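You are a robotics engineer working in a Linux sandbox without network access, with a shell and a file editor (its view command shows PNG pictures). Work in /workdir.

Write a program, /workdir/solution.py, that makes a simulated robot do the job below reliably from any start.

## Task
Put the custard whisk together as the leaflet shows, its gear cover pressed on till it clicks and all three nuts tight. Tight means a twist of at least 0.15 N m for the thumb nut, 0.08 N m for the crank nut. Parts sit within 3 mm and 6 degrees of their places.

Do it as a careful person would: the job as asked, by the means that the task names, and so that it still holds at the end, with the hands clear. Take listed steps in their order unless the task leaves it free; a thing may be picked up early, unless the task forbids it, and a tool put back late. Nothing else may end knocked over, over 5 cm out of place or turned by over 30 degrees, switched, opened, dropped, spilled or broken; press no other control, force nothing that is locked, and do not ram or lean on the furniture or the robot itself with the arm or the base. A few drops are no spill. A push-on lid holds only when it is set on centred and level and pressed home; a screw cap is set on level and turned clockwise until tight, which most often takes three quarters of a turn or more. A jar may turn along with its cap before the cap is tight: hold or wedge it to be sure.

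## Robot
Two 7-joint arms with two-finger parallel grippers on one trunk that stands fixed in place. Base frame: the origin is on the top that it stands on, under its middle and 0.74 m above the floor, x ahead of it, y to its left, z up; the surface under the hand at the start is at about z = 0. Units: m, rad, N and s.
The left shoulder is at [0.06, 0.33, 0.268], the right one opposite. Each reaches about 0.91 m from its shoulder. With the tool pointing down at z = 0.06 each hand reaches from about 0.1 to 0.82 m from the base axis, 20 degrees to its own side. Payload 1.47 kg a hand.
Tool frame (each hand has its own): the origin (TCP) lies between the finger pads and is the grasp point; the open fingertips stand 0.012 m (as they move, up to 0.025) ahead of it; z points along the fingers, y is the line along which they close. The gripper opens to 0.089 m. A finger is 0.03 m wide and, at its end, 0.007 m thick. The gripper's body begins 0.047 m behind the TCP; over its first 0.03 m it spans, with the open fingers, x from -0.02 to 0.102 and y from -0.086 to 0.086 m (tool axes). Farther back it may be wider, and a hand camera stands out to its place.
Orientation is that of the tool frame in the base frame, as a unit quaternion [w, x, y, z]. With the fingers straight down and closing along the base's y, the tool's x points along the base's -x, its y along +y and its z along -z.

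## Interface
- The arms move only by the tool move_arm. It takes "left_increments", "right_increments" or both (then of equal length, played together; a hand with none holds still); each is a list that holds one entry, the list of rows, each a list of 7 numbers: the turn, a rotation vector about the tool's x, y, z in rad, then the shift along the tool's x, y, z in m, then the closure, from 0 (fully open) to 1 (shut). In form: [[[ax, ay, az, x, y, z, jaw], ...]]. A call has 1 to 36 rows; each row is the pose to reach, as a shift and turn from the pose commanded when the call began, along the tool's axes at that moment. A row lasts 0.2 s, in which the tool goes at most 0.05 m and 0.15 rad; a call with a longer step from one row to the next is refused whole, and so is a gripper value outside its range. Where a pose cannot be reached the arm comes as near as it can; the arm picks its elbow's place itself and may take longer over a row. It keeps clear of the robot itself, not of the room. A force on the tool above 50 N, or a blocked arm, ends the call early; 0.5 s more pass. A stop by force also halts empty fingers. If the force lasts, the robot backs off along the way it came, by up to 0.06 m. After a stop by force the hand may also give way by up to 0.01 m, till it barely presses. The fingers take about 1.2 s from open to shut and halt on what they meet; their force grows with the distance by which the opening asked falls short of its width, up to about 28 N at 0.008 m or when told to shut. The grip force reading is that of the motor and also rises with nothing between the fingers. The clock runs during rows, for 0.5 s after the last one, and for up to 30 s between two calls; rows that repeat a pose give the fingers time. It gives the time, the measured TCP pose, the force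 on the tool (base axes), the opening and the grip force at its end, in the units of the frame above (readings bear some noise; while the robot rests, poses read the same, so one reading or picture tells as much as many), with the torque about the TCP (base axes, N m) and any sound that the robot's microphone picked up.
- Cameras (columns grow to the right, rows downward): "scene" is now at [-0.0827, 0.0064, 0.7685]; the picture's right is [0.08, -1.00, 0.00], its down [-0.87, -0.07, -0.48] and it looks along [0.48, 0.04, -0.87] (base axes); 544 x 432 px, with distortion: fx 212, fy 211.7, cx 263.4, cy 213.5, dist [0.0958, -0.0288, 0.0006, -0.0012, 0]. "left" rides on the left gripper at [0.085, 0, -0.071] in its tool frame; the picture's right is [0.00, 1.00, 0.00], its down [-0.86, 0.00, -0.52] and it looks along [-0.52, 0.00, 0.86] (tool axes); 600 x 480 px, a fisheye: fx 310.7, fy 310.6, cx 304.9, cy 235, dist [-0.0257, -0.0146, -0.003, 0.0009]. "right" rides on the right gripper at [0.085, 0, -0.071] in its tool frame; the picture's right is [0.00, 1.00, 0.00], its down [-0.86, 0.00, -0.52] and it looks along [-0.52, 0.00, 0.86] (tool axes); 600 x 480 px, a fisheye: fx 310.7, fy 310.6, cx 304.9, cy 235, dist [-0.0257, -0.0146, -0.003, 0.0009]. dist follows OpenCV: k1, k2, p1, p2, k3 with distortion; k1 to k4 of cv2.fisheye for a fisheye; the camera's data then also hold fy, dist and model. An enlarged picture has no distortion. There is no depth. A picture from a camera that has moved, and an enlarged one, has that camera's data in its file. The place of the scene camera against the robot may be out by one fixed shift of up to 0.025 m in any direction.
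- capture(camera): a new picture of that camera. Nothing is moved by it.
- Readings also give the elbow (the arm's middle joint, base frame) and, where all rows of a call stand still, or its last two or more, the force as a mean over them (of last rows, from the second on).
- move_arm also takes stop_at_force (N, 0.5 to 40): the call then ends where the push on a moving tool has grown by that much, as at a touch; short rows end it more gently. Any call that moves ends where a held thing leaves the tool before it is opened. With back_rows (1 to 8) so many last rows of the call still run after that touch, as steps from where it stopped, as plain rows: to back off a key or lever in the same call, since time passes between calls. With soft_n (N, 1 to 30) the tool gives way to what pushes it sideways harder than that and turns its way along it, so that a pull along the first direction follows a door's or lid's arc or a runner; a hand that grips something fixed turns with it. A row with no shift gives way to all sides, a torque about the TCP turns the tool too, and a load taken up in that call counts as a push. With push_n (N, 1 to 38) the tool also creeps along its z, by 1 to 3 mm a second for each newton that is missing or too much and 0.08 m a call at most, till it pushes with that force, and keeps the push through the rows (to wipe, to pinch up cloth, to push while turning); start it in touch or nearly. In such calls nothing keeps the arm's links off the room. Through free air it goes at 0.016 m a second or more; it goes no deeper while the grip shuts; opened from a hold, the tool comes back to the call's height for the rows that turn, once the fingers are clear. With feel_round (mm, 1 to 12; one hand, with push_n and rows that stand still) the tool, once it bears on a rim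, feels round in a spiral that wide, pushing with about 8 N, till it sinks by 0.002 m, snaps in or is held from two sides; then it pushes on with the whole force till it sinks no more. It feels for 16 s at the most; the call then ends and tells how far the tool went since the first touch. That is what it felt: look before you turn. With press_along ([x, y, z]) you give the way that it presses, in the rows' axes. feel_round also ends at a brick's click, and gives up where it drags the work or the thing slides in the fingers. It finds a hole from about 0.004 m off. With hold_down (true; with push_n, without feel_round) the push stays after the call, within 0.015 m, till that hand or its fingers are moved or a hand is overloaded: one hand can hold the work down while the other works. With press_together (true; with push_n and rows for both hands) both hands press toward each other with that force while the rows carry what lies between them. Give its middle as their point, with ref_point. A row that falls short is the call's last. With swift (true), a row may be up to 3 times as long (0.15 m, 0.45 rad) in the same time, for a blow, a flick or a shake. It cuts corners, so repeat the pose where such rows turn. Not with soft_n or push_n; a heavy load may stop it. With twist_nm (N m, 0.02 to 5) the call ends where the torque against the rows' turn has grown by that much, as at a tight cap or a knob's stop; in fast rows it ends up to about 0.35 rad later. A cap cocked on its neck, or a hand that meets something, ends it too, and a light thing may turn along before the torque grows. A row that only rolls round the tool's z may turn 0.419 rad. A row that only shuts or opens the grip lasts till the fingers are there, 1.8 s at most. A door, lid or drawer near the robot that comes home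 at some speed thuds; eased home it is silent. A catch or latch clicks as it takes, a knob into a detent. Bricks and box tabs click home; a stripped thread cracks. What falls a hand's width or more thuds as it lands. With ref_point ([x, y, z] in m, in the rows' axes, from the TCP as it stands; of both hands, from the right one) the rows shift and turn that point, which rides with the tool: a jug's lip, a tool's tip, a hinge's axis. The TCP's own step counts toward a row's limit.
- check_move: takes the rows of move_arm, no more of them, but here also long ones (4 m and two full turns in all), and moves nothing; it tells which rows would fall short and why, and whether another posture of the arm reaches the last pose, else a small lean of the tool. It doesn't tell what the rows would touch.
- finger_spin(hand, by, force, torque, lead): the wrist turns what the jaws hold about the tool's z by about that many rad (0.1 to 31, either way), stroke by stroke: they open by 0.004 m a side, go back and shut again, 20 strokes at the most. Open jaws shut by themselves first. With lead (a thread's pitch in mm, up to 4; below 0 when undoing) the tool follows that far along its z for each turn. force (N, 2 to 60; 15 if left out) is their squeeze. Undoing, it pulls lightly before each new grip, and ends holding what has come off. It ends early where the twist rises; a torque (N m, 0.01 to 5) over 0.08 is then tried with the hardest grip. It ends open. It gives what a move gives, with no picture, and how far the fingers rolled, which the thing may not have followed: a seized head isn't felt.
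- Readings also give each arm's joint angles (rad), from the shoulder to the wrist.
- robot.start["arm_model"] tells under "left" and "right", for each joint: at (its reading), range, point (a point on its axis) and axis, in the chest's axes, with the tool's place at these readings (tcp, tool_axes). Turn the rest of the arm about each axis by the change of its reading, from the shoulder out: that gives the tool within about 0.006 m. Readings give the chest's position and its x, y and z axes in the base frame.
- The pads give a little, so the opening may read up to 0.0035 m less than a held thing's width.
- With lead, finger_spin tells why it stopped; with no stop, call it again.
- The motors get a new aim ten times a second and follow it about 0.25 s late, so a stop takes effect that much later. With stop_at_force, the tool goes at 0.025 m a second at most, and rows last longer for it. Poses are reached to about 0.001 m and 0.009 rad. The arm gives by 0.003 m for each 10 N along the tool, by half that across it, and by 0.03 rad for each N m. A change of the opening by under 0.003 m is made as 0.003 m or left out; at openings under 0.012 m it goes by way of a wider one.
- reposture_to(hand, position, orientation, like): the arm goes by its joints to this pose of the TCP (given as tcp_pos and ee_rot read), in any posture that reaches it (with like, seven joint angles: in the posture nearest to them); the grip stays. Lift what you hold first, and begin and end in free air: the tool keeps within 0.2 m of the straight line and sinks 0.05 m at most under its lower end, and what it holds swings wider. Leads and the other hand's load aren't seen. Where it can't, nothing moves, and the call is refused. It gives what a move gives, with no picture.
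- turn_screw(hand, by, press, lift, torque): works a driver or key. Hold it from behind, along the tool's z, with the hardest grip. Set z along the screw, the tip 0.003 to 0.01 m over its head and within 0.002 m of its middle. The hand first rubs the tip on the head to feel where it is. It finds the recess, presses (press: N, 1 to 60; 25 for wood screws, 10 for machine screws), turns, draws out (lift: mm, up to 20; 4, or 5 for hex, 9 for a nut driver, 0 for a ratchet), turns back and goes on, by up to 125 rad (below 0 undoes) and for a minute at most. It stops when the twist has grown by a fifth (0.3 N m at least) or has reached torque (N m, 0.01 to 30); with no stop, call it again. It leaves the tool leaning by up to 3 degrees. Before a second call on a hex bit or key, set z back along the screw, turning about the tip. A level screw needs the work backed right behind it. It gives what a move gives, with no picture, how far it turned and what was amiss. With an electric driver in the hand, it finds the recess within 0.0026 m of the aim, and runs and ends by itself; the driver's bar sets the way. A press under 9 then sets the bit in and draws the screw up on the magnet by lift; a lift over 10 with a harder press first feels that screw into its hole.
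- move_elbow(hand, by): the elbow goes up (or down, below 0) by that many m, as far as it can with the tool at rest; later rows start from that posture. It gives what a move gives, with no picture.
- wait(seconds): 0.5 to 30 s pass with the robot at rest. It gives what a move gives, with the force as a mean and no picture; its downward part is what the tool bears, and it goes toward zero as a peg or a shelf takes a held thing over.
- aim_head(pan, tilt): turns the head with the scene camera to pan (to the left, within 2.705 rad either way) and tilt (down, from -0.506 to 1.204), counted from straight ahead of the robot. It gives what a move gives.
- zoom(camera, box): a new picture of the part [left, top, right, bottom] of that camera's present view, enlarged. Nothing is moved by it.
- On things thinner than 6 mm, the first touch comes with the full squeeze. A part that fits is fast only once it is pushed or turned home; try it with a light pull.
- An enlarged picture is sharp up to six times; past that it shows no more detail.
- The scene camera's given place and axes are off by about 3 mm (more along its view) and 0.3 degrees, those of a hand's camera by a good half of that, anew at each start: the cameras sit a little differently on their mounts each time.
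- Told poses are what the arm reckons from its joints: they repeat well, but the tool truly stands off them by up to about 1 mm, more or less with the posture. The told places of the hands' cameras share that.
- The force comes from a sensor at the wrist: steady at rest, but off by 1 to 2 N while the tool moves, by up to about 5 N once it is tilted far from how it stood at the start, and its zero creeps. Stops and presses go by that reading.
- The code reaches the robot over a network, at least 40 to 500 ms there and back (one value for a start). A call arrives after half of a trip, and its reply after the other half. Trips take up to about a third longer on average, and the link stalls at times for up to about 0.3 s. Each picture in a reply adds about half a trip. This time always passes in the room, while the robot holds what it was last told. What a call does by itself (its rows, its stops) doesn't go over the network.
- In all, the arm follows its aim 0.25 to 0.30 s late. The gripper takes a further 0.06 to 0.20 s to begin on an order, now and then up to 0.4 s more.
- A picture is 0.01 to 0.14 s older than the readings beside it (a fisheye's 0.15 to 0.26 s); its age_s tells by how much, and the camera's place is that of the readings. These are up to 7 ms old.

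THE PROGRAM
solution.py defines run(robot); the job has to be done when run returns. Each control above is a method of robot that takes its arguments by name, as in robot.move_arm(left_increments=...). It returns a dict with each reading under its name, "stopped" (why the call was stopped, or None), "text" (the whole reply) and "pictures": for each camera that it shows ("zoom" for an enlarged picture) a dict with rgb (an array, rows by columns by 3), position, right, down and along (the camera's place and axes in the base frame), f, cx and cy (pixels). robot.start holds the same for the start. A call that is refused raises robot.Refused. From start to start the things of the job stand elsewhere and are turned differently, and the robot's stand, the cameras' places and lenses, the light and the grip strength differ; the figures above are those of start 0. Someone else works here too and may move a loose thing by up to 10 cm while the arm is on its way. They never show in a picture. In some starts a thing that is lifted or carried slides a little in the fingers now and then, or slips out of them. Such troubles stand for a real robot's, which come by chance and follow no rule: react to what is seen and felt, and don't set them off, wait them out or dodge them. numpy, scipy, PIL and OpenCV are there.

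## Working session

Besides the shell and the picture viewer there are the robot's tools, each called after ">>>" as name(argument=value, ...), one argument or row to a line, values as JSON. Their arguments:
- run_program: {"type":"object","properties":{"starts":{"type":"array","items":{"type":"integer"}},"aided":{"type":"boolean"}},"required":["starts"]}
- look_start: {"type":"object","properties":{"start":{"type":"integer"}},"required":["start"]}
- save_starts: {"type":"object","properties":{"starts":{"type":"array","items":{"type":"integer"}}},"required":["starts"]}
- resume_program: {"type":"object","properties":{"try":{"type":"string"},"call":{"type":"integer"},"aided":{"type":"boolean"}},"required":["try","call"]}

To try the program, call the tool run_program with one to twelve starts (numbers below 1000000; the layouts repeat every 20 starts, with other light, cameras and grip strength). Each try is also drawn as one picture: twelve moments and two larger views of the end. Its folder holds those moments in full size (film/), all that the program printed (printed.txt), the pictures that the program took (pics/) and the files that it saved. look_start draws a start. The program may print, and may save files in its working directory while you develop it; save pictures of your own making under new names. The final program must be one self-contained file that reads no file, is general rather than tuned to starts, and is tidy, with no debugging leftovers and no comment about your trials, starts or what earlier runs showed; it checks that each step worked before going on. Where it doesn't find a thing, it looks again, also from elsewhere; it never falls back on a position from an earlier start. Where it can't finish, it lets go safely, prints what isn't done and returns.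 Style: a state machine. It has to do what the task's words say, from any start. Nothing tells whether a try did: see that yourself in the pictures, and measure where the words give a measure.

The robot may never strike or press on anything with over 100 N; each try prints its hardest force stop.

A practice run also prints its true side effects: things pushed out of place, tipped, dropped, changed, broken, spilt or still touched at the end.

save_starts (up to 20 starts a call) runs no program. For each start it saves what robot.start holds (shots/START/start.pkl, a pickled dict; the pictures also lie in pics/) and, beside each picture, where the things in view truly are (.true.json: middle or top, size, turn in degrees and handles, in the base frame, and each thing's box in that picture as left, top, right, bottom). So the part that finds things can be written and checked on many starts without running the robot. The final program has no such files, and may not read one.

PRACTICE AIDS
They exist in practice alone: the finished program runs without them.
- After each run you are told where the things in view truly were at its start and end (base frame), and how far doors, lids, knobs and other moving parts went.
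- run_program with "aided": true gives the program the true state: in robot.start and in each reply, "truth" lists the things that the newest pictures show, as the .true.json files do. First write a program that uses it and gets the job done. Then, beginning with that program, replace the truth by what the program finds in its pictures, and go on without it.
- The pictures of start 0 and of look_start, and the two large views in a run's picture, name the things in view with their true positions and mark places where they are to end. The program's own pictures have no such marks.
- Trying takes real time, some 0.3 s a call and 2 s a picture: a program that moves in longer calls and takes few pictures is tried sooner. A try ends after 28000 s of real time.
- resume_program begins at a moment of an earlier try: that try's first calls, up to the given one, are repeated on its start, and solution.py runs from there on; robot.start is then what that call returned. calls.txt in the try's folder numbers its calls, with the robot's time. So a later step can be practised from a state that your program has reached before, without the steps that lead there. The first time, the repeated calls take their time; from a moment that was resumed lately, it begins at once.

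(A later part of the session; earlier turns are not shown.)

```bash
cd /workdir && grep -v ' zoom ' runs/010_start10/log.txt | cut -c1-230 | sed -n '20,75p'
```

```text
[  77]    crank [0.67 0.52] [314.  -88.4  10.7] t0.7 y-44.3
[  77]    crank [0.23 0.12] [212.1 203.6  -8.8] t6.4 y86.6
[  77]    crank [0.06 0.05] [312.6  50.7   9.7] t88.8 y69.9
[  78]    crank nut [0.62 0.69] [ 273.  -341.6    9. ] t4.7 y0.2
[  81]    thumb nut [0.69 0.65] [211.3 256.6  -0.7] t3.9 y-2.8
[  81]    thumb nut [0.65 0.68] [262.6 121.    2.3] t1.2 y1.6
[  81]    thumb nut [0.16 0.12] [385.  -11.1  16.6] t113.4 y95.3
[  81]    thumb nut [0.08 0.16] [357.6  20.3  12.7] t85.4 y-112.2
[  90]    beater [0.56 0.57] [222.3 193.6   1. ] t0.1 y44.9
[  90]    beater [0.36 0.45] [341.1 314.1  27.6] t91.5 y5.0
[  90]    beater [0.36 0.45] [341.1 314.2  27.5] t91.4 y5.0
[  90]    beater [0.23 0.26] [341.8 448.7  21.9] t79.1 y-36.7
[  90]    beater [0.23 0.08] [ 340.6 -247.    11.4] t3.7 y62.0
[  90]    beater [0.13 0.1 ] [ 590.8 -311.5   -0.9] t62.5 y-65.3
[  97]    small gear [0.53 0.41] [ 335.3 -253.1   11.1] t2.5 y136.9
[  97]    small gear [0.36 0.33] [ 588.  -338.7   -0. ] t2.8 y9.0
[  97]    small gear [0.34 0.08] [377.6 202.6  28.3] t90.9 y-68.5
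[  97]    small gear [0.28 0.08] [383.9 202.5  28.4] t89.8 y-57.6
[  97]    small gear [0.06 0.06] [314.  432.7  30.8] t92.2 y21.0
[  97]    small gear [0.05 0.05] [326.2 327.5  28.7] t92.1 y-157.5
[  97] == choose beater call 22
[  97] == look beater call 22
[ 115] #23 L 15  dt17.6 [221.1 174.1 160.7] F [-0.1  0.5 -0.1] M [-0.08 -0.02 -0.01] op88.8 q7 -0.80 
[ 118]    look beater [0.51] [222.1 192.6   1.9] t0.1 y45.3
[ 118] == plan beater call 24
[ 119] plan left fitting True cost 0.26 open 26 pitch 10 [224.1 191.2  98.1] t170.0 y141.7
[ 119] == pick beater call 24
[ 123] #25 L 11  dt4.3 [228.6 186.9 137.5] F [-0.2 -0.2  0.5] M [ 0.   -0.04 -0.02] op25.6 q7 -0.15 
[ 126]    pick beater [0.57 0.5 ] [222.3 192.6   1.8] t0.2 y45.0
[ 126]    moved 0.3 mm 0.3 deg
[ 128] #27 L 3  dt1.9 [226.7 189.  119.6] F [0.2 0.  0.3] M [-0.01  0.02  0.  ] op25.6 q7 -0.16 
[ 131] #28 L 9 {'stop_at_force': 6} dt2.8 [224.2 190.9  97.9] F [0.1 0.3 0.2] M [-0.06  0.03  0.01] op25.6 q7 -0.15 
[ 133] #29 L 1  dt2.0 [224.3 190.9  97.9] F [-0.2  0.1 -0.1] M [-0.05 -0.04  0.  ] op8.0 q7 -0.15 
[ 136] #30 L 7  dt3.7 [223.7 191.5 142.9] F [-0.1 -0.1 -0.6] M [-0.01 -0.01 -0.01] op8.0 q7 -0.16 
[ 136] == carry beater call 30
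[ 142] #31 L 16  dt5.8 [382.2  33.4 211.5] F [ 0.1  0.  -0.3] M [-0.01 -0.01  0.  ] op8.0 q7 1.21 
[ 146]    held beater [0.53] [379.6  32.1 115.2] t0.5 y121.8
[ 146]    grip change 1 [-0.37 -0.    0.25] [-0.13 -0.46 -0.06]
[ 146]    whisk [0.56] [378.6  69.2   1.6] t0.3 y91.6
[ 146] == align beater call 32
[ 150] #33 L 4  dt3.2 [382.   33.1 132.1] F [-0.3 -0.1 -0.1] M [ 0.   -0.05  0.  ] op8.0 q7 1.22 
[ 152]    held beater [0.47] [379.8  31.2  35.7] t0.3 y121.5
[ 153]    grip change 1 [-0.5   0.01  0.39] [-0.04 -0.36  0.13]
[ 153]    whisk [0.56] [379.7  69.4   2.4] t0.1 y91.4
[ 153]    off by 1.40 mm 0.30 deg [0.62 0.25 1.23]
[ 153] == insert beater call 34
[ 155] #35 L 2  dt2.4 [383.2  33.3 129.9] F [-0.1 -0.3 -0.2] M [ 0.03 -0.01 -0.01] op8.0 q7 1.24 
[ 157] #36 L 2  dt1.2 [383.1  33.4 129.7] F [ 0.3 -0.3 -0.1] M [0.04 0.04 0.  ] op8.0 q7 1.22 
[ 161] #37 L 13 {'stop_at_force': 7} dt4.5 [382.5  33.2 107.9] F [-0.2 -1.   2.2] M [-0.09  0.06  0.  ] op8.0 q7 1.24 
[ 161]    height -1.4 lateral [-0.12 -0.15]
[ 161]    height -1.4 lateral [-0.12 -0.15]
[ 161] == square_up beater call 37
[ 161] == release beater call 37
[ 163] #38 L 1  dt1.8 [382.4  33.7 106.4] F [ 0.1 -0.2  0.2] M [0.02 0.   0.  ] op16.8 q7 1.24 
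[ 165] #39 L 7  dt2.4 [391.2  39.4 165.8] F [-0.2  0.2  0.1] M [-0.03 -0.03  0.  ] op16.8 q7 1.20 
[ 165] == check beater call 39
```

```bash
cd /workdir && grep -v ' zoom ' runs/010_start10/log.txt | cut -c1-330 | awk '/== choose small gear/{c++} c>=2' | head -120
```

```text
[ 851] == choose small gear call 213
[ 851] == look large gear call 213
[ 858] #214 L 16  dt6.3 [330.1 599.4 300.1] F [-0.3 -0.3  0.6] M [ 0.07 -0.05  0.01] op42.4 q7 -2.38 
[ 862] #215 R 13  dt4.1 [ 439.1 -142.7  124.6] F [ 0.1 -0.4 -0.3] M [0.06 0.03 0.  ] op88.8 q7 -0.92 
[ 865]    look large gear [0.53] [ 439.7 -160.5   11.2] t0.2 y-56.2
[ 865] == plan large gear call 216
[ 867] plan right fitting True cost 0.38 open 32 pitch -0 [ 439.7 -160.6   58.9] t180.0 y156.2
[ 867] == pick large gear call 216
[ 872] #217 R 13  dt4.9 [ 439.5 -160.2   98.7] F [-0.2 -0.5 -0.5] M [ 0.07 -0.03  0.  ] op31.6 q7 0.00 
[ 874]    pick large gear [0.53 0.57] [ 440.2 -160.9   11.5] t0.1 y-36.2
[ 875]    moved 0.7 mm 0.0 deg
[ 877] #219 R 3  dt2.3 [ 439.6 -161.    80.5] F [-0.1 -0.3 -0.6] M [ 0.05 -0.01  0.01] op31.6 q7 0.01 
[ 880] #220 R 9 {'stop_at_force': 6} dt2.8 [ 439.9 -160.7   59.5] F [ 0.  -0.4 -0.2] M [0.06 0.01 0.  ] op31.6 q7 -0.01 
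[ 883] #221 R 1  dt3.0 [ 440.1 -160.6   59.7] F [ 0.  -0.2  0. ] M [ 0.05 -0.01  0.01] op14.0 q7 -0.01 
[ 887] #222 R 7  dt3.9 [ 439.9 -160.5  104.7] F [-0.1 -0.4 -0.5] M [ 0.06 -0.02  0.  ] op14.0 q7 0.00 
[ 887] == carry large gear call 222
[ 894] #223 R 15  dt7.4 [377.4  69.6 237.2] F [-0.1 -0.3 -0.6] M [ 0.04 -0.02  0.01] op14.0 q7 -0.68 
[ 897]    held large gear [0.48] [377.2  69.  188.5] t0.6 y31.9
[ 897]    grip change 1 [-0.56 -0.11  0.93] [ 0.19 -0.37 -0.08]
[ 897]    whisk [0.54] [378.2  70.    1.1] t0.2 y91.2
[ 897] == align large gear call 224
[ 901] #225 R 2  dt4.0 [377.3  70.8 222.3] F [ 0.  -0.7 -0.9] M [0.1  0.01 0.  ] op14.0 q7 -0.66 
[ 904]    held large gear [0.54] [377.5  70.8 173.8] t0.3 y31.1
[ 904]    grip change 1 [-0.28 -0.11  0.74] [ 0.24 -0.09 -0.  ]
[ 904]    whisk [0.57] [378.6  68.7   0.8] t0.4 y91.2
[ 904]    off by 1.36 mm 0.57 deg [ 0.52 -1.24 -0.18]
[ 904] == insert large gear call 226
[ 908] #227 R 3  dt3.6 [377.4  69.6 196.2] F [ 0.  -0.5 -0.4] M [0.08 0.   0.  ] op14.0 q7 -0.65 
[ 925] #228 R 29 {'stop_at_force': 7} dt17.1 [378.6  69.4 145.6] F [ 0.  -0.8  0.1] M [0.07 0.01 0.01] op14.0 q7 -0.66 ["stopped in row 29 (right hand): the force on the tool changed by as much as was asked; the commanded pose now lies on the row's line, as far along as the tool got"]
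[ 925]    height 0.8 lateral [ 0.78 -0.16]
[ 925]    height 0.8 lateral [ 0.78 -0.16]
[ 925]    height 0.8 lateral [ 0.78 -0.16]
[ 925] == square_up large gear call 228
[ 925] == release large gear call 228
[ 929] #229 R 1  dt4.1 [378.7  69.5 145.5] F [ 0.  -0.7 -0.2] M [0.11 0.   0.01] op23.2 q7 -0.66 
[ 932] #230 R 7  dt2.5 [378.3  69.5 205.3] F [-0.2 -0.6 -0.3] M [ 0.09 -0.03  0.01] op23.2 q7 -0.67 
[ 932] == check large gear call 230
[ 935]    whisk [0.71] [378.6  68.1   0.4] t0.2 y91.2
[ 937]    seated large gear [0.56] [378.8  69.6  97.1] t0.2 y31.1
[ 937]    sits [0.9 1.  1.2] t0.3 y-0.1
[ 937] == choose large gear call 231
[ 937] == look cover call 231
[ 944] #232 R 15  dt7.5 [ 327.3 -404.7  130.5] F [ 0.1 -0.3 -0.1] M [ 0.06  0.03 -0.01] op88.8 q7 -0.91 
[ 947]    look cover [0.57] [ 317.7 -424.3   -0.8] t1.1 y1.5
[ 947] == plan cover call 233
[ 947] plan right fitting True cost 0.26 open 76 pitch -0 [ 317.8 -424.5   26.7] t180.0 y178.5
[ 947] == pick cover call 233
[ 952] #234 R 13  dt4.6 [ 318.3 -424.9   67.3] F [ 0.  -0.6 -0.2] M [0.09 0.01 0.  ] op76.0 q7 -0.23 
[ 955]    pick cover [0.55 0.55] [ 318.3 -424.6   -0.1] t0.8 y1.8
[ 955]    moved 0.9 mm 0.2 deg
[ 957] #236 R 3  dt2.0 [ 318.7 -424.9   49.8] F [-0.1 -0.6 -0.3] M [ 0.08 -0.01  0.01] op76.0 q7 -0.21 
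[ 959] #237 R 9 {'stop_at_force': 6} dt2.3 [ 318.6 -424.4   27.8] F [-0.1 -0.5 -0.4] M [0.08 0.   0.  ] op76.0 q7 -0.25 
[ 961] #238 R 1  dt2.4 [ 318.7 -424.3   27.8] F [ 0.4 -0.6  0.2] M [ 0.1  -0.02 -0.01] op58.0 q7 -0.26 
[ 965] #239 R 7  dt3.5 [ 318.3 -424.6   73.1] F [-0.1 -0.6 -0.6] M [ 0.09 -0.01  0.  ] op58.0 q7 -0.22 
[ 965] == carry cover call 239
[ 974] #240 R 18  dt8.7 [378.3  68.9 193. ] F [ 0.  -0.6 -0.8] M [0.09 0.01 0.  ] op58.0 q7 -0.67 
[ 976]    held cover [0.61] [378.   68.8 166. ] t0.6 y91.2
[ 976]    grip change 1 [-0.16 -0.1  -0.52] [ 0.19 -0.07 -0.06]
[ 977]    whisk [0.39] [379.3  69.1  -0.1] t0.2 y92.0
[ 977] == align cover call 241
[ 981] #242 R 2  dt3.5 [379.1  68.7 177.1] F [-0.1 -0.6 -0.7] M [0.09 0.   0.  ] op58.0 q7 -0.67 
[ 984]    held cover [0.63] [379.3  68.5 150.2] t0.6 y92.3
[ 984]    grip change 1 [-0.11 -0.03 -0.62] [ 0.   -0.03 -0.15]
[ 984]    whisk [0.5] [378.5  69.2   1.5] t0.4 y91.3
[ 984]    off by 1.88 mm 1.09 deg [-0.66  1.37  1.11]
[ 984] == insert cover call 243
[ 987] #244 R 2  dt3.0 [378.3  69.6 175.9] F [ 0.  -0.6 -0.8] M [0.09 0.01 0.01] op58.0 q7 -0.65 
[ 989] #245 R 2  dt1.6 [378.4  69.6 175.9] F [ 0.  -0.5 -0.8] M [0.08 0.02 0.  ] op58.0 q7 -0.65 
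[1004] #246 R 31 {'stop_at_force': 7} dt14.9 [378.6  70.4 121. ] F [-0.1 -0.8  0.3] M [0.08 0.01 0.01] op58.0 q7 -0.63 ["stopped in row 31 (right hand): the force on the tool changed by as much as was asked; the commanded pose now lies on the row's line, as far along as the tool got"]
[1004]    height 1.1 lateral [0.16 0.33]
[1004]    height 1.1 lateral [0.16 0.33]
[1004] == press cover call 246
[1017] #247 R 8 {'push_n': 15} dt13.1 [379.3  70.4 120.7] F [-4.9 -7.3 14.9] M [0.02 0.22 0.01] op58.0 q7 -0.64 
[1017]    height 0.8 {'left_mean force', 'right_mean force', "right joints allow a turn about the tool's z of"}
[1036] #248 R 8 {'push_n': 28} dt19.1 [378.8  70.2 118.5] F [ -7.3 -12.7  26.2] M [-0.14  0.23  0.04] op58.0 q7 -0.64 ['heard: snap']
[1036]    height -1.4 {'heard', 'left_mean force', "right joints allow a turn about the tool's z of", 'right_mean force'}
[1036] == release cover call 248
[1046] #249 R 1  dt9.9 [378.6  70.2 118.3] F [-0.1 -0.5 -0.3] M [ 0.08 -0.01  0.  ] op67.2 q7 -0.64 
[1048] #250 R 7  dt2.4 [378.7  70.9 164.4] F [ 0.  -0.3 -0.4] M [0.05 0.01 0.  ] op67.2 q7 -0.65 
[1048] !!! cover, release: the right arm did not get where it was sent (None)
[1048] == recover cover call 250
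[1051] #251 R 7 {'stop_at_force': 20} dt2.6 [378.5  71.4 204. ] F [-0.1 -0.2 -0.7] M [0.04 0.   0.  ] op67.2 q7 -0.66 
[1051] == survey cover call 251
[1056] #252 R 18  dt4.9 [ 328.4 -479.4  302. ] F [ 0.  -0.4 -0.5] M [0.08 0.01 0.  ] op67.2 q7 -1.85 
[1060] #253 L 13  dt3.9 [399.8 249.5 240. ] F [-0.1  0.   0.5] M [ 0.03 -0.03  0.02] op88.8 q7 -1.72 
[1067] #256 L 8  dt2.3 [400.1 430.1 238.8] F [-0.1 -0.5  1. ] M [ 0.14 -0.03  0.02] op88.8 q7 -2.10 
[1073] #259 L 8  dt2.5 [399.9 600.  239.1] F [-0.4 -0.4  0.3] M [ 0.07 -0.08  0.03] op88.8 q7 -2.50 
[1079] #262 L 5  dt2.3 [330.  600.2 299.7] F [-0.3 -0.2  0.6] M [ 0.05 -0.06  0.02] op88.8 q7 -2.39 
[1083] #263 R 13  dt4.3 [ 398.9 -120.   239.9] F [-0.1 -0.5 -0.6] M [ 0.1  -0.01 -0.01] op88.8 q7 -1.34 
[1090] #266 R 8  dt2.7 [ 399.9 -300.3  238.7] F [ 0.  -0.4 -0.5] M [0.07 0.   0.  ] op88.8 q7 -1.67 
[1097] #269 R 8  dt2.8 [ 399.7 -480.6  239.6] F [-0.2 -0.2 -0.7] M [ 0.07 -0.02 -0.01] op88.8 q7 -2.09 
[1103] !!! cover, survey: the jar is not to be seen
[1103] == recover cover call 271
[1103] == survey cover call 271
[1107] #272 R 5  dt4.3 [ 329.8 -480.1  299.9] F [-0.1 -0.3 -0.8] M [ 0.07 -0.02 -0.01] op88.8 q7 -1.90 
[1111] #273 L 12  dt3.8 [288.5 249.7 258.7] F [-0.4 -0.1  0.4] M [ 0.02 -0.07  0.02] op88.8 q7 -1.53 
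[1117] #276 L 8  dt2.3 [289.7 430.8 259.3] F [-0.2  0.   0.3] M [ 0.02 -0.05  0.02] op88.8 q7 -1.93 
[1123] #279 L 8  dt2.5 [289.8 600.6 260.1] F [-0.2 -0.4  0.7] M [ 0.07 -0.06  0.01] op88.8 q7 -2.30 
[1129] #282 L 3  dt1.7 [330.8 599.7 299.6] F [-0.6  0.1  0.4] M [-0.01 -0.11  0.02] op88.8 q7 -2.39 
[1133] #283 R 13  dt3.4 [ 290.6 -119.5  258.9] F [-0.2 -0.3 -0.9] M [ 0.06 -0.03 -0.01] op88.8 q7 -1.03 
[1139] #286 R 8  dt2.5 [ 290.2 -299.4  259.5] F [-0.2 -0.2 -0.7] M [ 0.03 -0.03 -0.01] op88.8 q7 -1.40 
[1145] #289 R 8  dt2.5 [ 290.2 -480.4  259.8] F [-0.1 -0.3 -0.8] M [ 0.05  0.   -0.01] op88.8 q7 -1.80 
[1151] !!! cover, survey: the jar is not to be seen
[1151] == recover cover call 291
[1151] == survey cover call 291
[1154] #292 R 3  dt3.3 [ 331.1 -479.1  299.8] F [-0.3 -0.3 -0.9] M [ 0.08 -0.03 -0.02] op88.8 q7 -1.89 
[1158] #293 L 12  dt3.9 [329.7 250.  299.7] F [-0.5  0.   0.3] M [ 0.02 -0.09  0.03] op88.8 q7 -1.61 
[1166] #296 L 8  dt3.3 [330.3 430.3 299.4] F [-0.3 -0.1  0.3] M [ 0.03 -0.06  0.02] op88.8 q7 -1.99 
[1173] #299 L 8  dt3.0 [329.9 599.5 299.8] F [-0.4 -0.4  0.4] M [ 0.07 -0.07  0.03] op88.8 q7 -2.38 
[1180] #302 R 12  dt3.1 [ 330.7 -119.6  300.6] F [-0.2 -0.2 -0.7] M [ 0.04 -0.03 -0.02] op88.8 q7 -1.14 
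[1187] #305 R 8  dt2.8 [ 330.9 -300.1  300.8] F [ 0.  -0.1 -0.7] M [0.04 0.   0.  ] op88.8 q7 -1.49 
[1192] #308 R 8  dt1.6 [ 331.  -479.9  300.9] F [ 0.  -0.4 -0.7] M [ 0.08  0.   -0.01] op88.8 q7 -1.88 
[1197] !!! cover, survey: the jar is not to be seen
[1197] == recover cover call 310
[1197] !!! dev stop
```

```bash
cd /workdir && grep -v ' zoom ' runs/010_start18/log.txt | cut -c1-330 | grep -A14 '== insert cover'; sed -n '246,253p' runs/010_start10/calls.txt | cut -c1-400; ls runs/010_start10 
```

```text
[1013] == insert cover call 265
[1018] #266 R 2  dt4.6 [335.1  47.8 173.2] F [ 0.   0.5 -0.3] M [-0.07  0.    0.03] op58.1 q7 -0.94 
[1020] #267 R 2  dt2.5 [334.8  47.6 173.8] F [-0.1  0.3 -0.4] M [-0.05 -0.01  0.03] op58.1 q7 -0.96 
[1037] #268 R 31 {'stop_at_force': 7} dt16.5 [334.7  47.7 123.3] F [-0.7  0.   0.5] M [-0.13 -0.01  0.  ] op58.1 q7 -0.99 ["stopped in row 29 (right hand): the force on the tool changed by as much as was asked; the commanded pose now lies on the row's line, as far along as the tool got"]
[1037]    height 4.6 lateral [0.32 0.11]
[1037]    height 4.6 lateral [0.32 0.11]
[1037] == press cover call 268
[1049] #269 R 8 {'push_n': 15} dt12.3 [334.5  48.4 120.7] F [-4.9 -4.1 14.5] M [-0.29  0.29 -0.11] op58.1 q7 -0.99 
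[1049]    height 2.0 {"right joints allow a turn about the tool's z of", 'left_mean force', 'right_mean force'}
[1061] #270 R 8 {'push_n': 28} dt11.7 [334.3  48.  119.5] F [-10.7 -13.2  29.1] M [-0.39  0.39  0.06] op58.1 q7 -1.00 ['heard: snap']
[1061]    height 0.8 {'heard', "right joints allow a turn about the tool's z of", 'left_mean force', 'right_mean force'}
[1061] == release cover call 270
[1067] #271 R 1  dt6.3 [334.3  47.9 119.5] F [-0.2  0.4 -0.1] M [-0.07 -0.03  0.03] op67.3 q7 -1.00 
[1069] #272 R 7  dt2.0 [334.4  47.1 167.1] F [-0.2  0.4  0.1] M [-0.06 -0.04  0.03] op67.3 q7 -0.94 
[1069] !!! cover, release: the right arm did not get where it was sent (None)
246 553.6 s move_arm
247 555.9 s move_arm
248 558.2 s move_arm
249 560.4 s move_arm
250 562.5 s move_arm
251 565.0 s move_arm
252 569.4 s move_arm
253 573.5 s move_arm
calls.txt
ck
film
film.png
fits
log.txt
pics
printed.txt
solution.py
views
```

```bash
cd /workdir && for s in 10 18 3 14; do echo "--- $s"; grep -v ' zoom ' runs/010_start$s/log.txt | cut -c1-260 | grep -B9 '!!!' | grep -v '^\[ *[0-9]*\] == ' | head -60; done | head -170
```

```text
--- 10
[ 205] #50 L 6  dt3.0 [365.4  99.7 213.9] F [-0.9  0.5 -0.8] M [ 0.   -0.08 -0.11] op8.0 q7 2.24 
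[ 210]    held beater [0.19] [378.4 107.4 125. ] t0.6 y33.2
[ 210]    grip change 19 [1.97 0.06 0.28] [ 0.27  0.39 -0.26]
[ 210]    whisk [0.42] [378.5  67.8   1.6] t0.3 y92.1
[ 216] #52 L 4  dt5.8 [364.5  98.3 124.4] F [-0.8  0.1 -0.8] M [ 0.03 -0.07 -0.07] op8.0 q7 2.59 
[ 222]    held beater [0.28] [376.3 106.1  36.5] t0.2 y32.0
[ 222]    grip change 19 [ 2.88  0.21 -0.46] [-0.    0.48 -0.19]
[ 222]    whisk [0.14] [378.8  68.4   0.1] t0.1 y92.3
[ 222] !!! beater, align: the jar is not where it was
--
[ 649] #178 R 3  dt3.0 [379.4 104.4 139.8] F [ 0.1 -0.2 -0.7] M [0.03 0.03 0.01] op33.2 q7 -1.00 
[ 651] #179 R 2  dt1.3 [379.4 104.5 140. ] F [ 0.1 -0.1 -0.8] M [0.02 0.02 0.01] op33.2 q7 -1.00 
[ 658] #180 R 13 {'stop_at_force': 7} dt7.2 [379.1 105.9 123.3] F [-0.2 -0.3  0.3] M [0.02 0.05 0.01] op33.2 q7 -0.97 ["stopped in row 13 (right hand): the force on the tool changed by as much as was asked; the commanded pose now lies on the row's line, as far
[ 658]    height 2.7 lateral [0.32 1.24]
[ 732] #182 R 3 {'push_n': 10, 'feel_round': 2.5, 'press_along': [0.0059006263634100555, 0.0019636687278789555, 0.9999806631198659]} dt71.0 [376.1 108.1 122.6] F [-0.2 -7.5  8.2] M [-0.05 -0.03  0.02] op33.2 q7 -0.96 ['the right tool went since the first touch
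[ 732]    height 2.0 lateral [-2.68  3.44]
[ 737] #183 R 3  dt5.6 [377.3 107.4 122.9] F [-0.4 -0.8  4.1] M [ 0.05 -0.02  0.01] op33.2 q7 -1.08 
[ 743] #184 R 5 {'stop_at_force': 7} dt5.4 [377.7 107.  122.6] F [ 0.1 -0.4  0. ] M [0.03 0.02 0.01] op33.2 q7 -1.08 ["stopped in row 5 (right hand): the force on the tool changed by as much as was asked; the commanded pose now lies on the row's line, as far a
[ 743]    height 2.0 lateral [-1.14  2.3 ]
[ 744] !!! small gear, insert: row 2 steps farther than a row can; nothing moved
--
[1004]    height 1.1 lateral [0.16 0.33]
[1017] #247 R 8 {'push_n': 15} dt13.1 [379.3  70.4 120.7] F [-4.9 -7.3 14.9] M [0.02 0.22 0.01] op58.0 q7 -0.64 
[1017]    height 0.8 {'left_mean force', 'right_mean force', "right joints allow a turn about the tool's z of"}
[1036] #248 R 8 {'push_n': 28} dt19.1 [378.8  70.2 118.5] F [ -7.3 -12.7  26.2] M [-0.14  0.23  0.04] op58.0 q7 -0.64 ['heard: snap']
[1036]    height -1.4 {'heard', 'left_mean force', "right joints allow a turn about the tool's z of", 'right_mean force'}
[1046] #249 R 1  dt9.9 [378.6  70.2 118.3] F [-0.1 -0.5 -0.3] M [ 0.08 -0.01  0.  ] op67.2 q7 -0.64 
[1048] #250 R 7  dt2.4 [378.7  70.9 164.4] F [ 0.  -0.3 -0.4] M [0.05 0.01 0.  ] op67.2 q7 -0.65 
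[1048] !!! cover, release: the right arm did not get where it was sent (None)
--
[1056] #252 R 18  dt4.9 [ 328.4 -479.4  302. ] F [ 0.  -0.4 -0.5] M [0.08 0.01 0.  ] op67.2 q7 -1.85 
[1060] #253 L 13  dt3.9 [399.8 249.5 240. ] F [-0.1  0.   0.5] M [ 0.03 -0.03  0.02] op88.8 q7 -1.72 
[1067] #256 L 8  dt2.3 [400.1 430.1 238.8] F [-0.1 -0.5  1. ] M [ 0.14 -0.03  0.02] op88.8 q7 -2.10 
[1073] #259 L 8  dt2.5 [399.9 600.  239.1] F [-0.4 -0.4  0.3] M [ 0.07 -0.08  0.03] op88.8 q7 -2.50 
[1079] #262 L 5  dt2.3 [330.  600.2 299.7] F [-0.3 -0.2  0.6] M [ 0.05 -0.06  0.02] op88.8 q7 -2.39 
[1083] #263 R 13  dt4.3 [ 398.9 -120.   239.9] F [-0.1 -0.5 -0.6] M [ 0.1  -0.01 -0.01] op88.8 q7 -1.34 
[1090] #266 R 8  dt2.7 [ 399.9 -300.3  238.7] F [ 0.  -0.4 -0.5] M [0.07 0.   0.  ] op88.8 q7 -1.67 
[1097] #269 R 8  dt2.8 [ 399.7 -480.6  239.6] F [-0.2 -0.2 -0.7] M [ 0.07 -0.02 -0.01] op88.8 q7 -2.09 
[1103] !!! cover, survey: the jar is not to be seen
--
[1107] #272 R 5  dt4.3 [ 329.8 -480.1  299.9] F [-0.1 -0.3 -0.8] M [ 0.07 -0.02 -0.01] op88.8 q7 -1.90 
[1111] #273 L 12  dt3.8 [288.5 249.7 258.7] F [-0.4 -0.1  0.4] M [ 0.02 -0.07  0.02] op88.8 q7 -1.53 
[1117] #276 L 8  dt2.3 [289.7 430.8 259.3] F [-0.2  0.   0.3] M [ 0.02 -0.05  0.02] op88.8 q7 -1.93 
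[1123] #279 L 8  dt2.5 [289.8 600.6 260.1] F [-0.2 -0.4  0.7] M [ 0.07 -0.06  0.01] op88.8 q7 -2.30 
[1129] #282 L 3  dt1.7 [330.8 599.7 299.6] F [-0.6  0.1  0.4] M [-0.01 -0.11  0.02] op88.8 q7 -2.39 
[1133] #283 R 13  dt3.4 [ 290.6 -119.5  258.9] F [-0.2 -0.3 -0.9] M [ 0.06 -0.03 -0.01] op88.8 q7 -1.03 
[1139] #286 R 8  dt2.5 [ 290.2 -299.4  259.5] F [-0.2 -0.2 -0.7] M [ 0.03 -0.03 -0.01] op88.8 q7 -1.40 
[1145] #289 R 8  dt2.5 [ 290.2 -480.4  259.8] F [-0.1 -0.3 -0.8] M [ 0.05  0.   -0.01] op88.8 q7 -1.80 
[1151] !!! cover, survey: the jar is not to be seen
[1154] #292 R 3  dt3.3 [ 331.1 -479.1  299.8] F [-0.3 -0.3 -0.9] M [ 0.08 -0.03 -0.02] op88.8 q7 -1.89 
[1158] #293 L 12  dt3.9 [329.7 250.  299.7] F [-0.5  0.   0.3] M [ 0.02 -0.09  0.03] op88.8 q7 -1.61 
[1166] #296 L 8  dt3.3 [330.3 430.3 299.4] F [-0.3 -0.1  0.3] M [ 0.03 -0.06  0.02] op88.8 q7 -1.99 
[1173] #299 L 8  dt3.0 [329.9 599.5 299.8] F [-0.4 -0.4  0.4] M [ 0.07 -0.07  0.03] op88.8 q7 -2.38 
[1180] #302 R 12  dt3.1 [ 330.7 -119.6  300.6] F [-0.2 -0.2 -0.7] M [ 0.04 -0.03 -0.02] op88.8 q7 -1.14 
[1187] #305 R 8  dt2.8 [ 330.9 -300.1  300.8] F [ 0.  -0.1 -0.7] M [0.04 0.   0.  ] op88.8 q7 -1.49 
[1192] #308 R 8  dt1.6 [ 331.  -479.9  300.9] F [ 0.  -0.4 -0.7] M [ 0.08  0.   -0.01] op88.8 q7 -1.88 
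[1197] !!! cover, survey: the jar is not to be seen
[1197] !!! dev stop
--- 18
[ 609] plan left fitting True cost 0.38 open 51 pitch -0 [156.7 -41.   27.6] t180.0 y-98.8
[ 612] #160 L 20  dt2.6 [157.2 -42.9 126.5] F [-0.1 -0.4 -0.2] M [ 0.07 -0.03 -0.01] op50.8 q7 -0.43 
[ 612] #161 L 3  dt0.8 [156.6 -40.7  67.1] F [-0.2 -0.3 -0.2] M [ 0.05 -0.03 -0.01] op50.8 q7 -0.31 
[ 614]    pick small gear [0.51 0.5 ] [156.4 -41.7   2.2] t0.3 y-171.3
[ 614]    moved 0.8 mm 0.1 deg
[ 616] #163 L 3  dt1.4 [157.2 -41.5  49.9] F [ 0.  -0.5 -0.1] M [ 0.08 -0.01  0.  ] op50.8 q7 -0.41 
[ 617] #164 L 9 {'stop_at_force': 6} dt1.8 [156.9 -41.6  28. ] F [-0.1 -0.3 -0.1] M [ 0.04 -0.02  0.  ] op50.8 q7 -0.51 
[ 618] #165 L 1  dt1.0 [156.8 -41.6  27.9] F [-0.2 -0.3 -0.2] M [ 0.06 -0.03  0.  ] op0.0 q7 -0.51 
[ 618] !!! small gear, pick: the fingers did not close on it as they should
[ 619] #166 L 1  dt1.0 [156.8 -41.6  27.9] F [-0.1 -0.2 -0.2] M [ 0.04 -0.02  0.  ] op50.8 q7 -0.51 
[ 621] #167 L 6 {'stop_at_force': 20} dt1.5 [156.6 -41.6  67.5] F [ 0.  -0.2 -0.2] M [ 0.05 -0.01 -0.01] op50.8 q7 -0.27 
[ 623] #168 L 3  dt1.3 [156.5 -57.6 100.3] F [-0.2 -0.5 -0.3] M [ 0.08 -0.04 -0.01] op88.8 q7 -0.42 
[ 625]    look small gear [0.05] [164.5 -58.4  12.3] t51.1 y86.8
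[ 625] !!! the small gear is not where it was
--
[ 779] #208 L 7  dt9.2 [324.8  81.9 124.2] F [-0.1 -0.2 -0.4] M [ 0.04 -0.02  0.  ] op33.3 q7 -0.07 
[ 781] #209 L 1  dt2.9 [324.8  81.8 124.1] F [-0.1 -0.2 -0.4] M [ 0.03 -0.02  0.  ] op42.2 q7 -0.07 
[ 784] #210 L 7  dt2.4 [324.1  82.7 184. ] F [-0.1 -0.2 -0.5] M [ 0.03 -0.02 -0.01] op42.2 q7 -0.09 
[ 787]    whisk [0.4] [332.6  47.9  -0.9] t0.3 y106.0
[ 787]    seated small gear [0.63] [324.2  82.1  98.1] t0.4 y16.3
[ 787]    sits [ 1.1 -1.9  3.3] t0.2 y0.3
[ 787] !!! small gear, check: it does not sit in its seat
--
[1037]    height 4.6 lateral [0.32 0.11]
[1049] #269 R 8 {'push_n': 15} dt12.3 [334.5  48.4 120.7] F [-4.9 -4.1 14.5] M [-0.29  0.29 -0.11] op58.1 q7 -0.99 
[1049]    height 2.0 {"right joints allow a turn about the tool's z of", 'left_mean force', 'right_mean force'}
[1061] #270 R 8 {'push_n': 28} dt11.7 [334.3  48.  119.5] F [-10.7 -13.2  29.1] M [-0.39  0.39  0.06] op58.1 q7 -1.00 ['heard: snap']
[1061]    height 0.8 {'heard', "right joints allow a turn about the tool's z of", 'left_mean force', 'right_mean force'}
[1067] #271 R 1  dt6.3 [334.3  47.9 119.5] F [-0.2  0.4 -0.1] M [-0.07 -0.03  0.03] op67.3 q7 -1.00 
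[1069] #272 R 7  dt2.0 [334.4  47.1 167.1] F [-0.2  0.4  0.1] M [-0.06 -0.04  0.03] op67.3 q7 -0.94 
[1069] !!! cover, release: the right arm did not get where it was sent (None)
[1071] #273 R 7 {'stop_at_force': 20} dt2.4 [334.3  45.6 206.4] F [-0.1  0.2  0. ] M [-0.04 -0.02  0.02] op67.3 q7 -0.92 
[1077] #274 R 17  dt4.7 [ 329.8 -480.   300.6] F [ 0.   0.4 -0.2] M [-0.06  0.    0.03] op67.3 q7 -1.43 
[1083] #275 L 18  dt6.3 [335.   27.1 278.7] F [ 0.2 -0.3 -0.9] M [0.06 0.02 0.01] op88.4 q7 -0.68 
[1086]    look cover [0.] [308.2 147.3   0.1] t6.8 y104.1
[1086] !!! the cover is not where it was
--
[1102]    cover [0.31] [ 198.1 -617.3   -0.8] t4.4 y169.8
[1102]    cover [0.16] [ 111.  -505.7    1.3] t18.7 y164.3
[1102]    cover [0.05] [  -2.8 -263.7    0.9] t16.2 y44.3
[1109] #280 R 20  dt6.5 [ 211.8 -599.6  129.5] F [-0.3  0.5 -0.1] M [-0.09 -0.05  0.05] op88.8 q7 -1.12 
[1111] #281 R 1  dt2.0 [ 208.7 -601.3  128.8] F [-0.1  0.3 -0.2] M [-0.06 -0.02  0.04] op88.8 q7 -1.12 
[1113]    look cover [0.28] [ 171.1 -632.5   -6.1] t14.2 y178.6
[1114] !!! cover, plan: it cannot be taken as it lies
[1118] #283 R 7 {'stop_at_force': 20} dt4.1 [ 212.2 -595.8  168.2] F [-0.3  0.4 -0.4] M [-0.08 -0.04  0.05] op88.8 q7 -1.13 
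[1123] #284 R 16  dt4.3 [ 190.  -639.5  122.9] F [-0.1  0.3 -0.2] M [-0.05 -0.02  0.04] op88.8 q7 0.12 
[1125]    look cover [0.1] [ 147.1 -645.3    3.4] t3.7 y179.1
[1125] !!! the cover is not where it was
--
[1144] #290 L 13  dt3.8 [399.1 249.8 240.7] F [ 0.1 -0.1 -0.8] M [-0.04  0.01  0.  ] op88.4 q7 -1.49 
[1150] #293 L 8  dt2.7 [399.7 430.3 240.1] F [ 0.1 -0.1 -0.8] M [-0.03  0.01  0.  ] op88.4 q7 -1.86 
[1157] #296 L 8  dt3.2 [400.9 599.8 240.6] F [ 0.1  0.  -0.7] M [-0.04  0.01  0.  ] op88.4 q7 -2.22 
[1165] #299 L 6  dt2.8 [330.5 600.1 300.5] F [ 0.  -0.2 -0.8] M [-0.01  0.    0.  ] op88.4 q7 -2.18 
[1170] #300 R 13  dt4.9 [ 399.1 -119.8  240.8] F [ 0.   0.3 -0.2] M [-0.04 -0.01  0.04] op88.8 q7 -0.65 
[1178] #303 R 8  dt3.9 [ 399.6 -299.7  240.4] F [ 0.   0.6 -0.3] M [-0.09  0.    0.03] op88.8 q7 -0.96 
[1185] #306 R 8  dt2.8 [ 400.  -480.1  240.8] F [ 0.   0.4 -0.2] M [-0.05  0.01  0.03] op88.8 q7 -1.33 
[1190] !!! dev stop
--- 3
[ 175] #40 L 10  dt4.2 [410.8 329.4 133.5] F [-0.2 -0.2 -0.2] M [ 0.05 -0.04 -0.02] op88.7 q7 -1.74 
[ 178]    look beater [0.47] [369.8 347.1  26.5] t90.6 y-1.6
[ 179] plan left fitting True cost 0.13 open 26 pitch 70 [457.8 343.5  40.7] t159.4 y-13.6
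[ 186] #42 check left hand would fall short: row 14, 15, 16, 17, 18 (row 14: joint 2, 7 at its end (1 is at the shoulder); short by 0.002 m and 0.96 rad; another posture of the arm reaches the last pose)
[ 190] #43 check left hand would fall short: row 14, 15, 16, 17, 18 (row 14: joint 2, 7 at its end (1 is at the shoulder); short by 0.001 m and 0.96 rad; another posture of the arm reaches the last pose)
[ 195] #44 check left hand would fall short: row 15, 16, 17, 18, 19 (row 15: the arm would meet the robot's body; short by 0.001 m and 0.925 rad; another posture of the arm reaches the last pose)
[ 199] #45 check left hand would fall short: row 15, 16, 17, 18, 19 (row 15: the arm would meet the robot's body; short by 0.0 m and 0.908 rad; another posture of the arm reaches the last pose)
[ 199] !!! beater, pick: the left arm has no clear way
--
[ 664] #169 R 1  dt2.5 [ 385.6 -405.9   27.7] F [ 0.2 -0.2  0.4] M [0.02 0.03 0.  ] op33.2 q7 -0.03 
[ 667] #170 R 7  dt3.2 [ 385.5 -406.6   72.6] F [ 0.1 -0.2  0. ] M [0.02 0.01 0.  ] op33.2 q7 0.24 
[ 677] #171 R 20  dt8.8 [324.8  38.3 207.2] F [ 0.1 -0.3  0.1] M [0.03 0.02 0.01] op33.2 q7 -0.75 
[ 679] #172 R 5  dt2.3 [312.3 127.4 181.5] F [ 0.1 -0.6  0.1] M [0.08 0.03 0.01] op33.2 q7 -1.11 
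[ 681]    held small gear [0.55] [312.5 127.  159.1] t0.4 y30.4
[ 681]    grip change 1 [-0.4  -0.03 -3.39] [-0.04  0.47 -0.05]
[ 682]    whisk [0.49] [331.   95.8   2.1] t0.2 y120.0
[ 682] !!! small gear, align: it cannot be mounted as it is held
[ 688] #174 R 7 {'stop_at_force': 20} dt5.8 [311.9 127.7 222.2] F [ 0.4 -0.2  0.1] M [0.02 0.04 0.  ] op33.2 q7 -1.09 
[ 693] #175 R 10  dt4.1 [159.2  60.3  65.1] F [ 0.2 -0.4  0. ] M [0.04 0.03 0.01] op33.2 q7 -1.31 
[ 695]    held small gear [0.59] [159.6  59.9  46.3] t0.3 y59.8
[ 695]    grip change 1 [-0.42 -0.05 -7.01] [0.17 0.31 0.09]
[ 696] !!! small gear, put_down: there is no place to put it down
[ 700] #177 R 6 {'stop_at_force': 20} dt4.4 [158.8  60.4 105.6] F [ 0.2  0.  -0.3] M [0.01 0.03 0.01] op33.2 q7 -1.28 
[ 700] !!! small gear, put_down: there is no place to put it down
[ 704] #178 R 7 {'stop_at_force': 20} dt3.6 [158.3  60.7 146.4] F [ 0.3 -0.2 -0.2] M [ 0.02  0.05 -0.01] op33.2 q7 -1.27 
[ 704] !!! small gear, put_down: there is no place to put it down
[ 704] !!! dev stop
--- 14
[ 425]    whisk [0.42] [387.6  90.1   0.7] t0.2 y90.0
[ 426]    seated thumb nut [0.31] [386.7   1.6  98.1] t1.4 y-162.3
[ 426]    sits [0.6 0.1 6.1] t1.5 y-0.2
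[ 430] #104 L 20  dt4.4 [299.2 399.  112.5] F [0.5 0.4 0. ] M [-0.08  0.07  0.01] op88.7 q7 -0.55 
[ 434]    look thumb nut [0.34] [285.5 406.   12. ] t1.2 y-2.6
[ 442] !!! thumb nut, plan: it cannot be taken as it lies
[ 451] #106 L 7 {'stop_at_force': 20} dt9.2 [305.  395.6 152.5] F [0.1 0.5 0. ] M [-0.09  0.03  0.01] op88.7 q7 -0.56 
[ 456] #107 L 17  dt4.4 [293.7 419.7 112.3] F [0.  0.4 0.3] M [-0.08 -0.01  0.  ] op88.7 q7 0.56 
[ 459]    look thumb nut [0.35] [284.7 408.3  11.7] t0.8 y-0.3
[ 467] !!! thumb nut, plan: it cannot be taken as it lies
[ 476] #109 L 7 {'stop_at_force': 20} dt8.9 [297.3 425.4 152.3] F [ 0.   0.5 -0.4] M [-0.1   0.01  0.  ] op88.7 q7 0.56 
[ 478] #110 L 7  dt1.9 [330.8 434.2  95.9] F [-0.2  0.4  0. ] M [-0.06 -0.02  0.03] op88.7 q7 0.06 
[ 481]    look thumb nut [0.33] [286.4 408.5  11.1] t1.1 y0.6
[ 488] !!! thumb nut, plan: it cannot be taken as it lies
[ 498] #112 L 6 {'stop_at_force': 20} dt9.3 [349.5 446.1 129. ] F [-0.4 -0.1 -0.3] M [-0.03 -0.04  0.01] op88.7 q7 0.06 
[ 502] #113 L 14  dt4.1 [285.1 461.4  95.9] F [-0.4  0.4  0. ] M [-0.08 -0.06  0.03] op88.7 q7 0.48 
[ 506]    look thumb nut [0.45] [283.6 409.1  11.1] t0.7 y-19.7
[ 514] !!! thumb nut, plan: it cannot be taken as it lies
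[ 514] !!! dev stop
```

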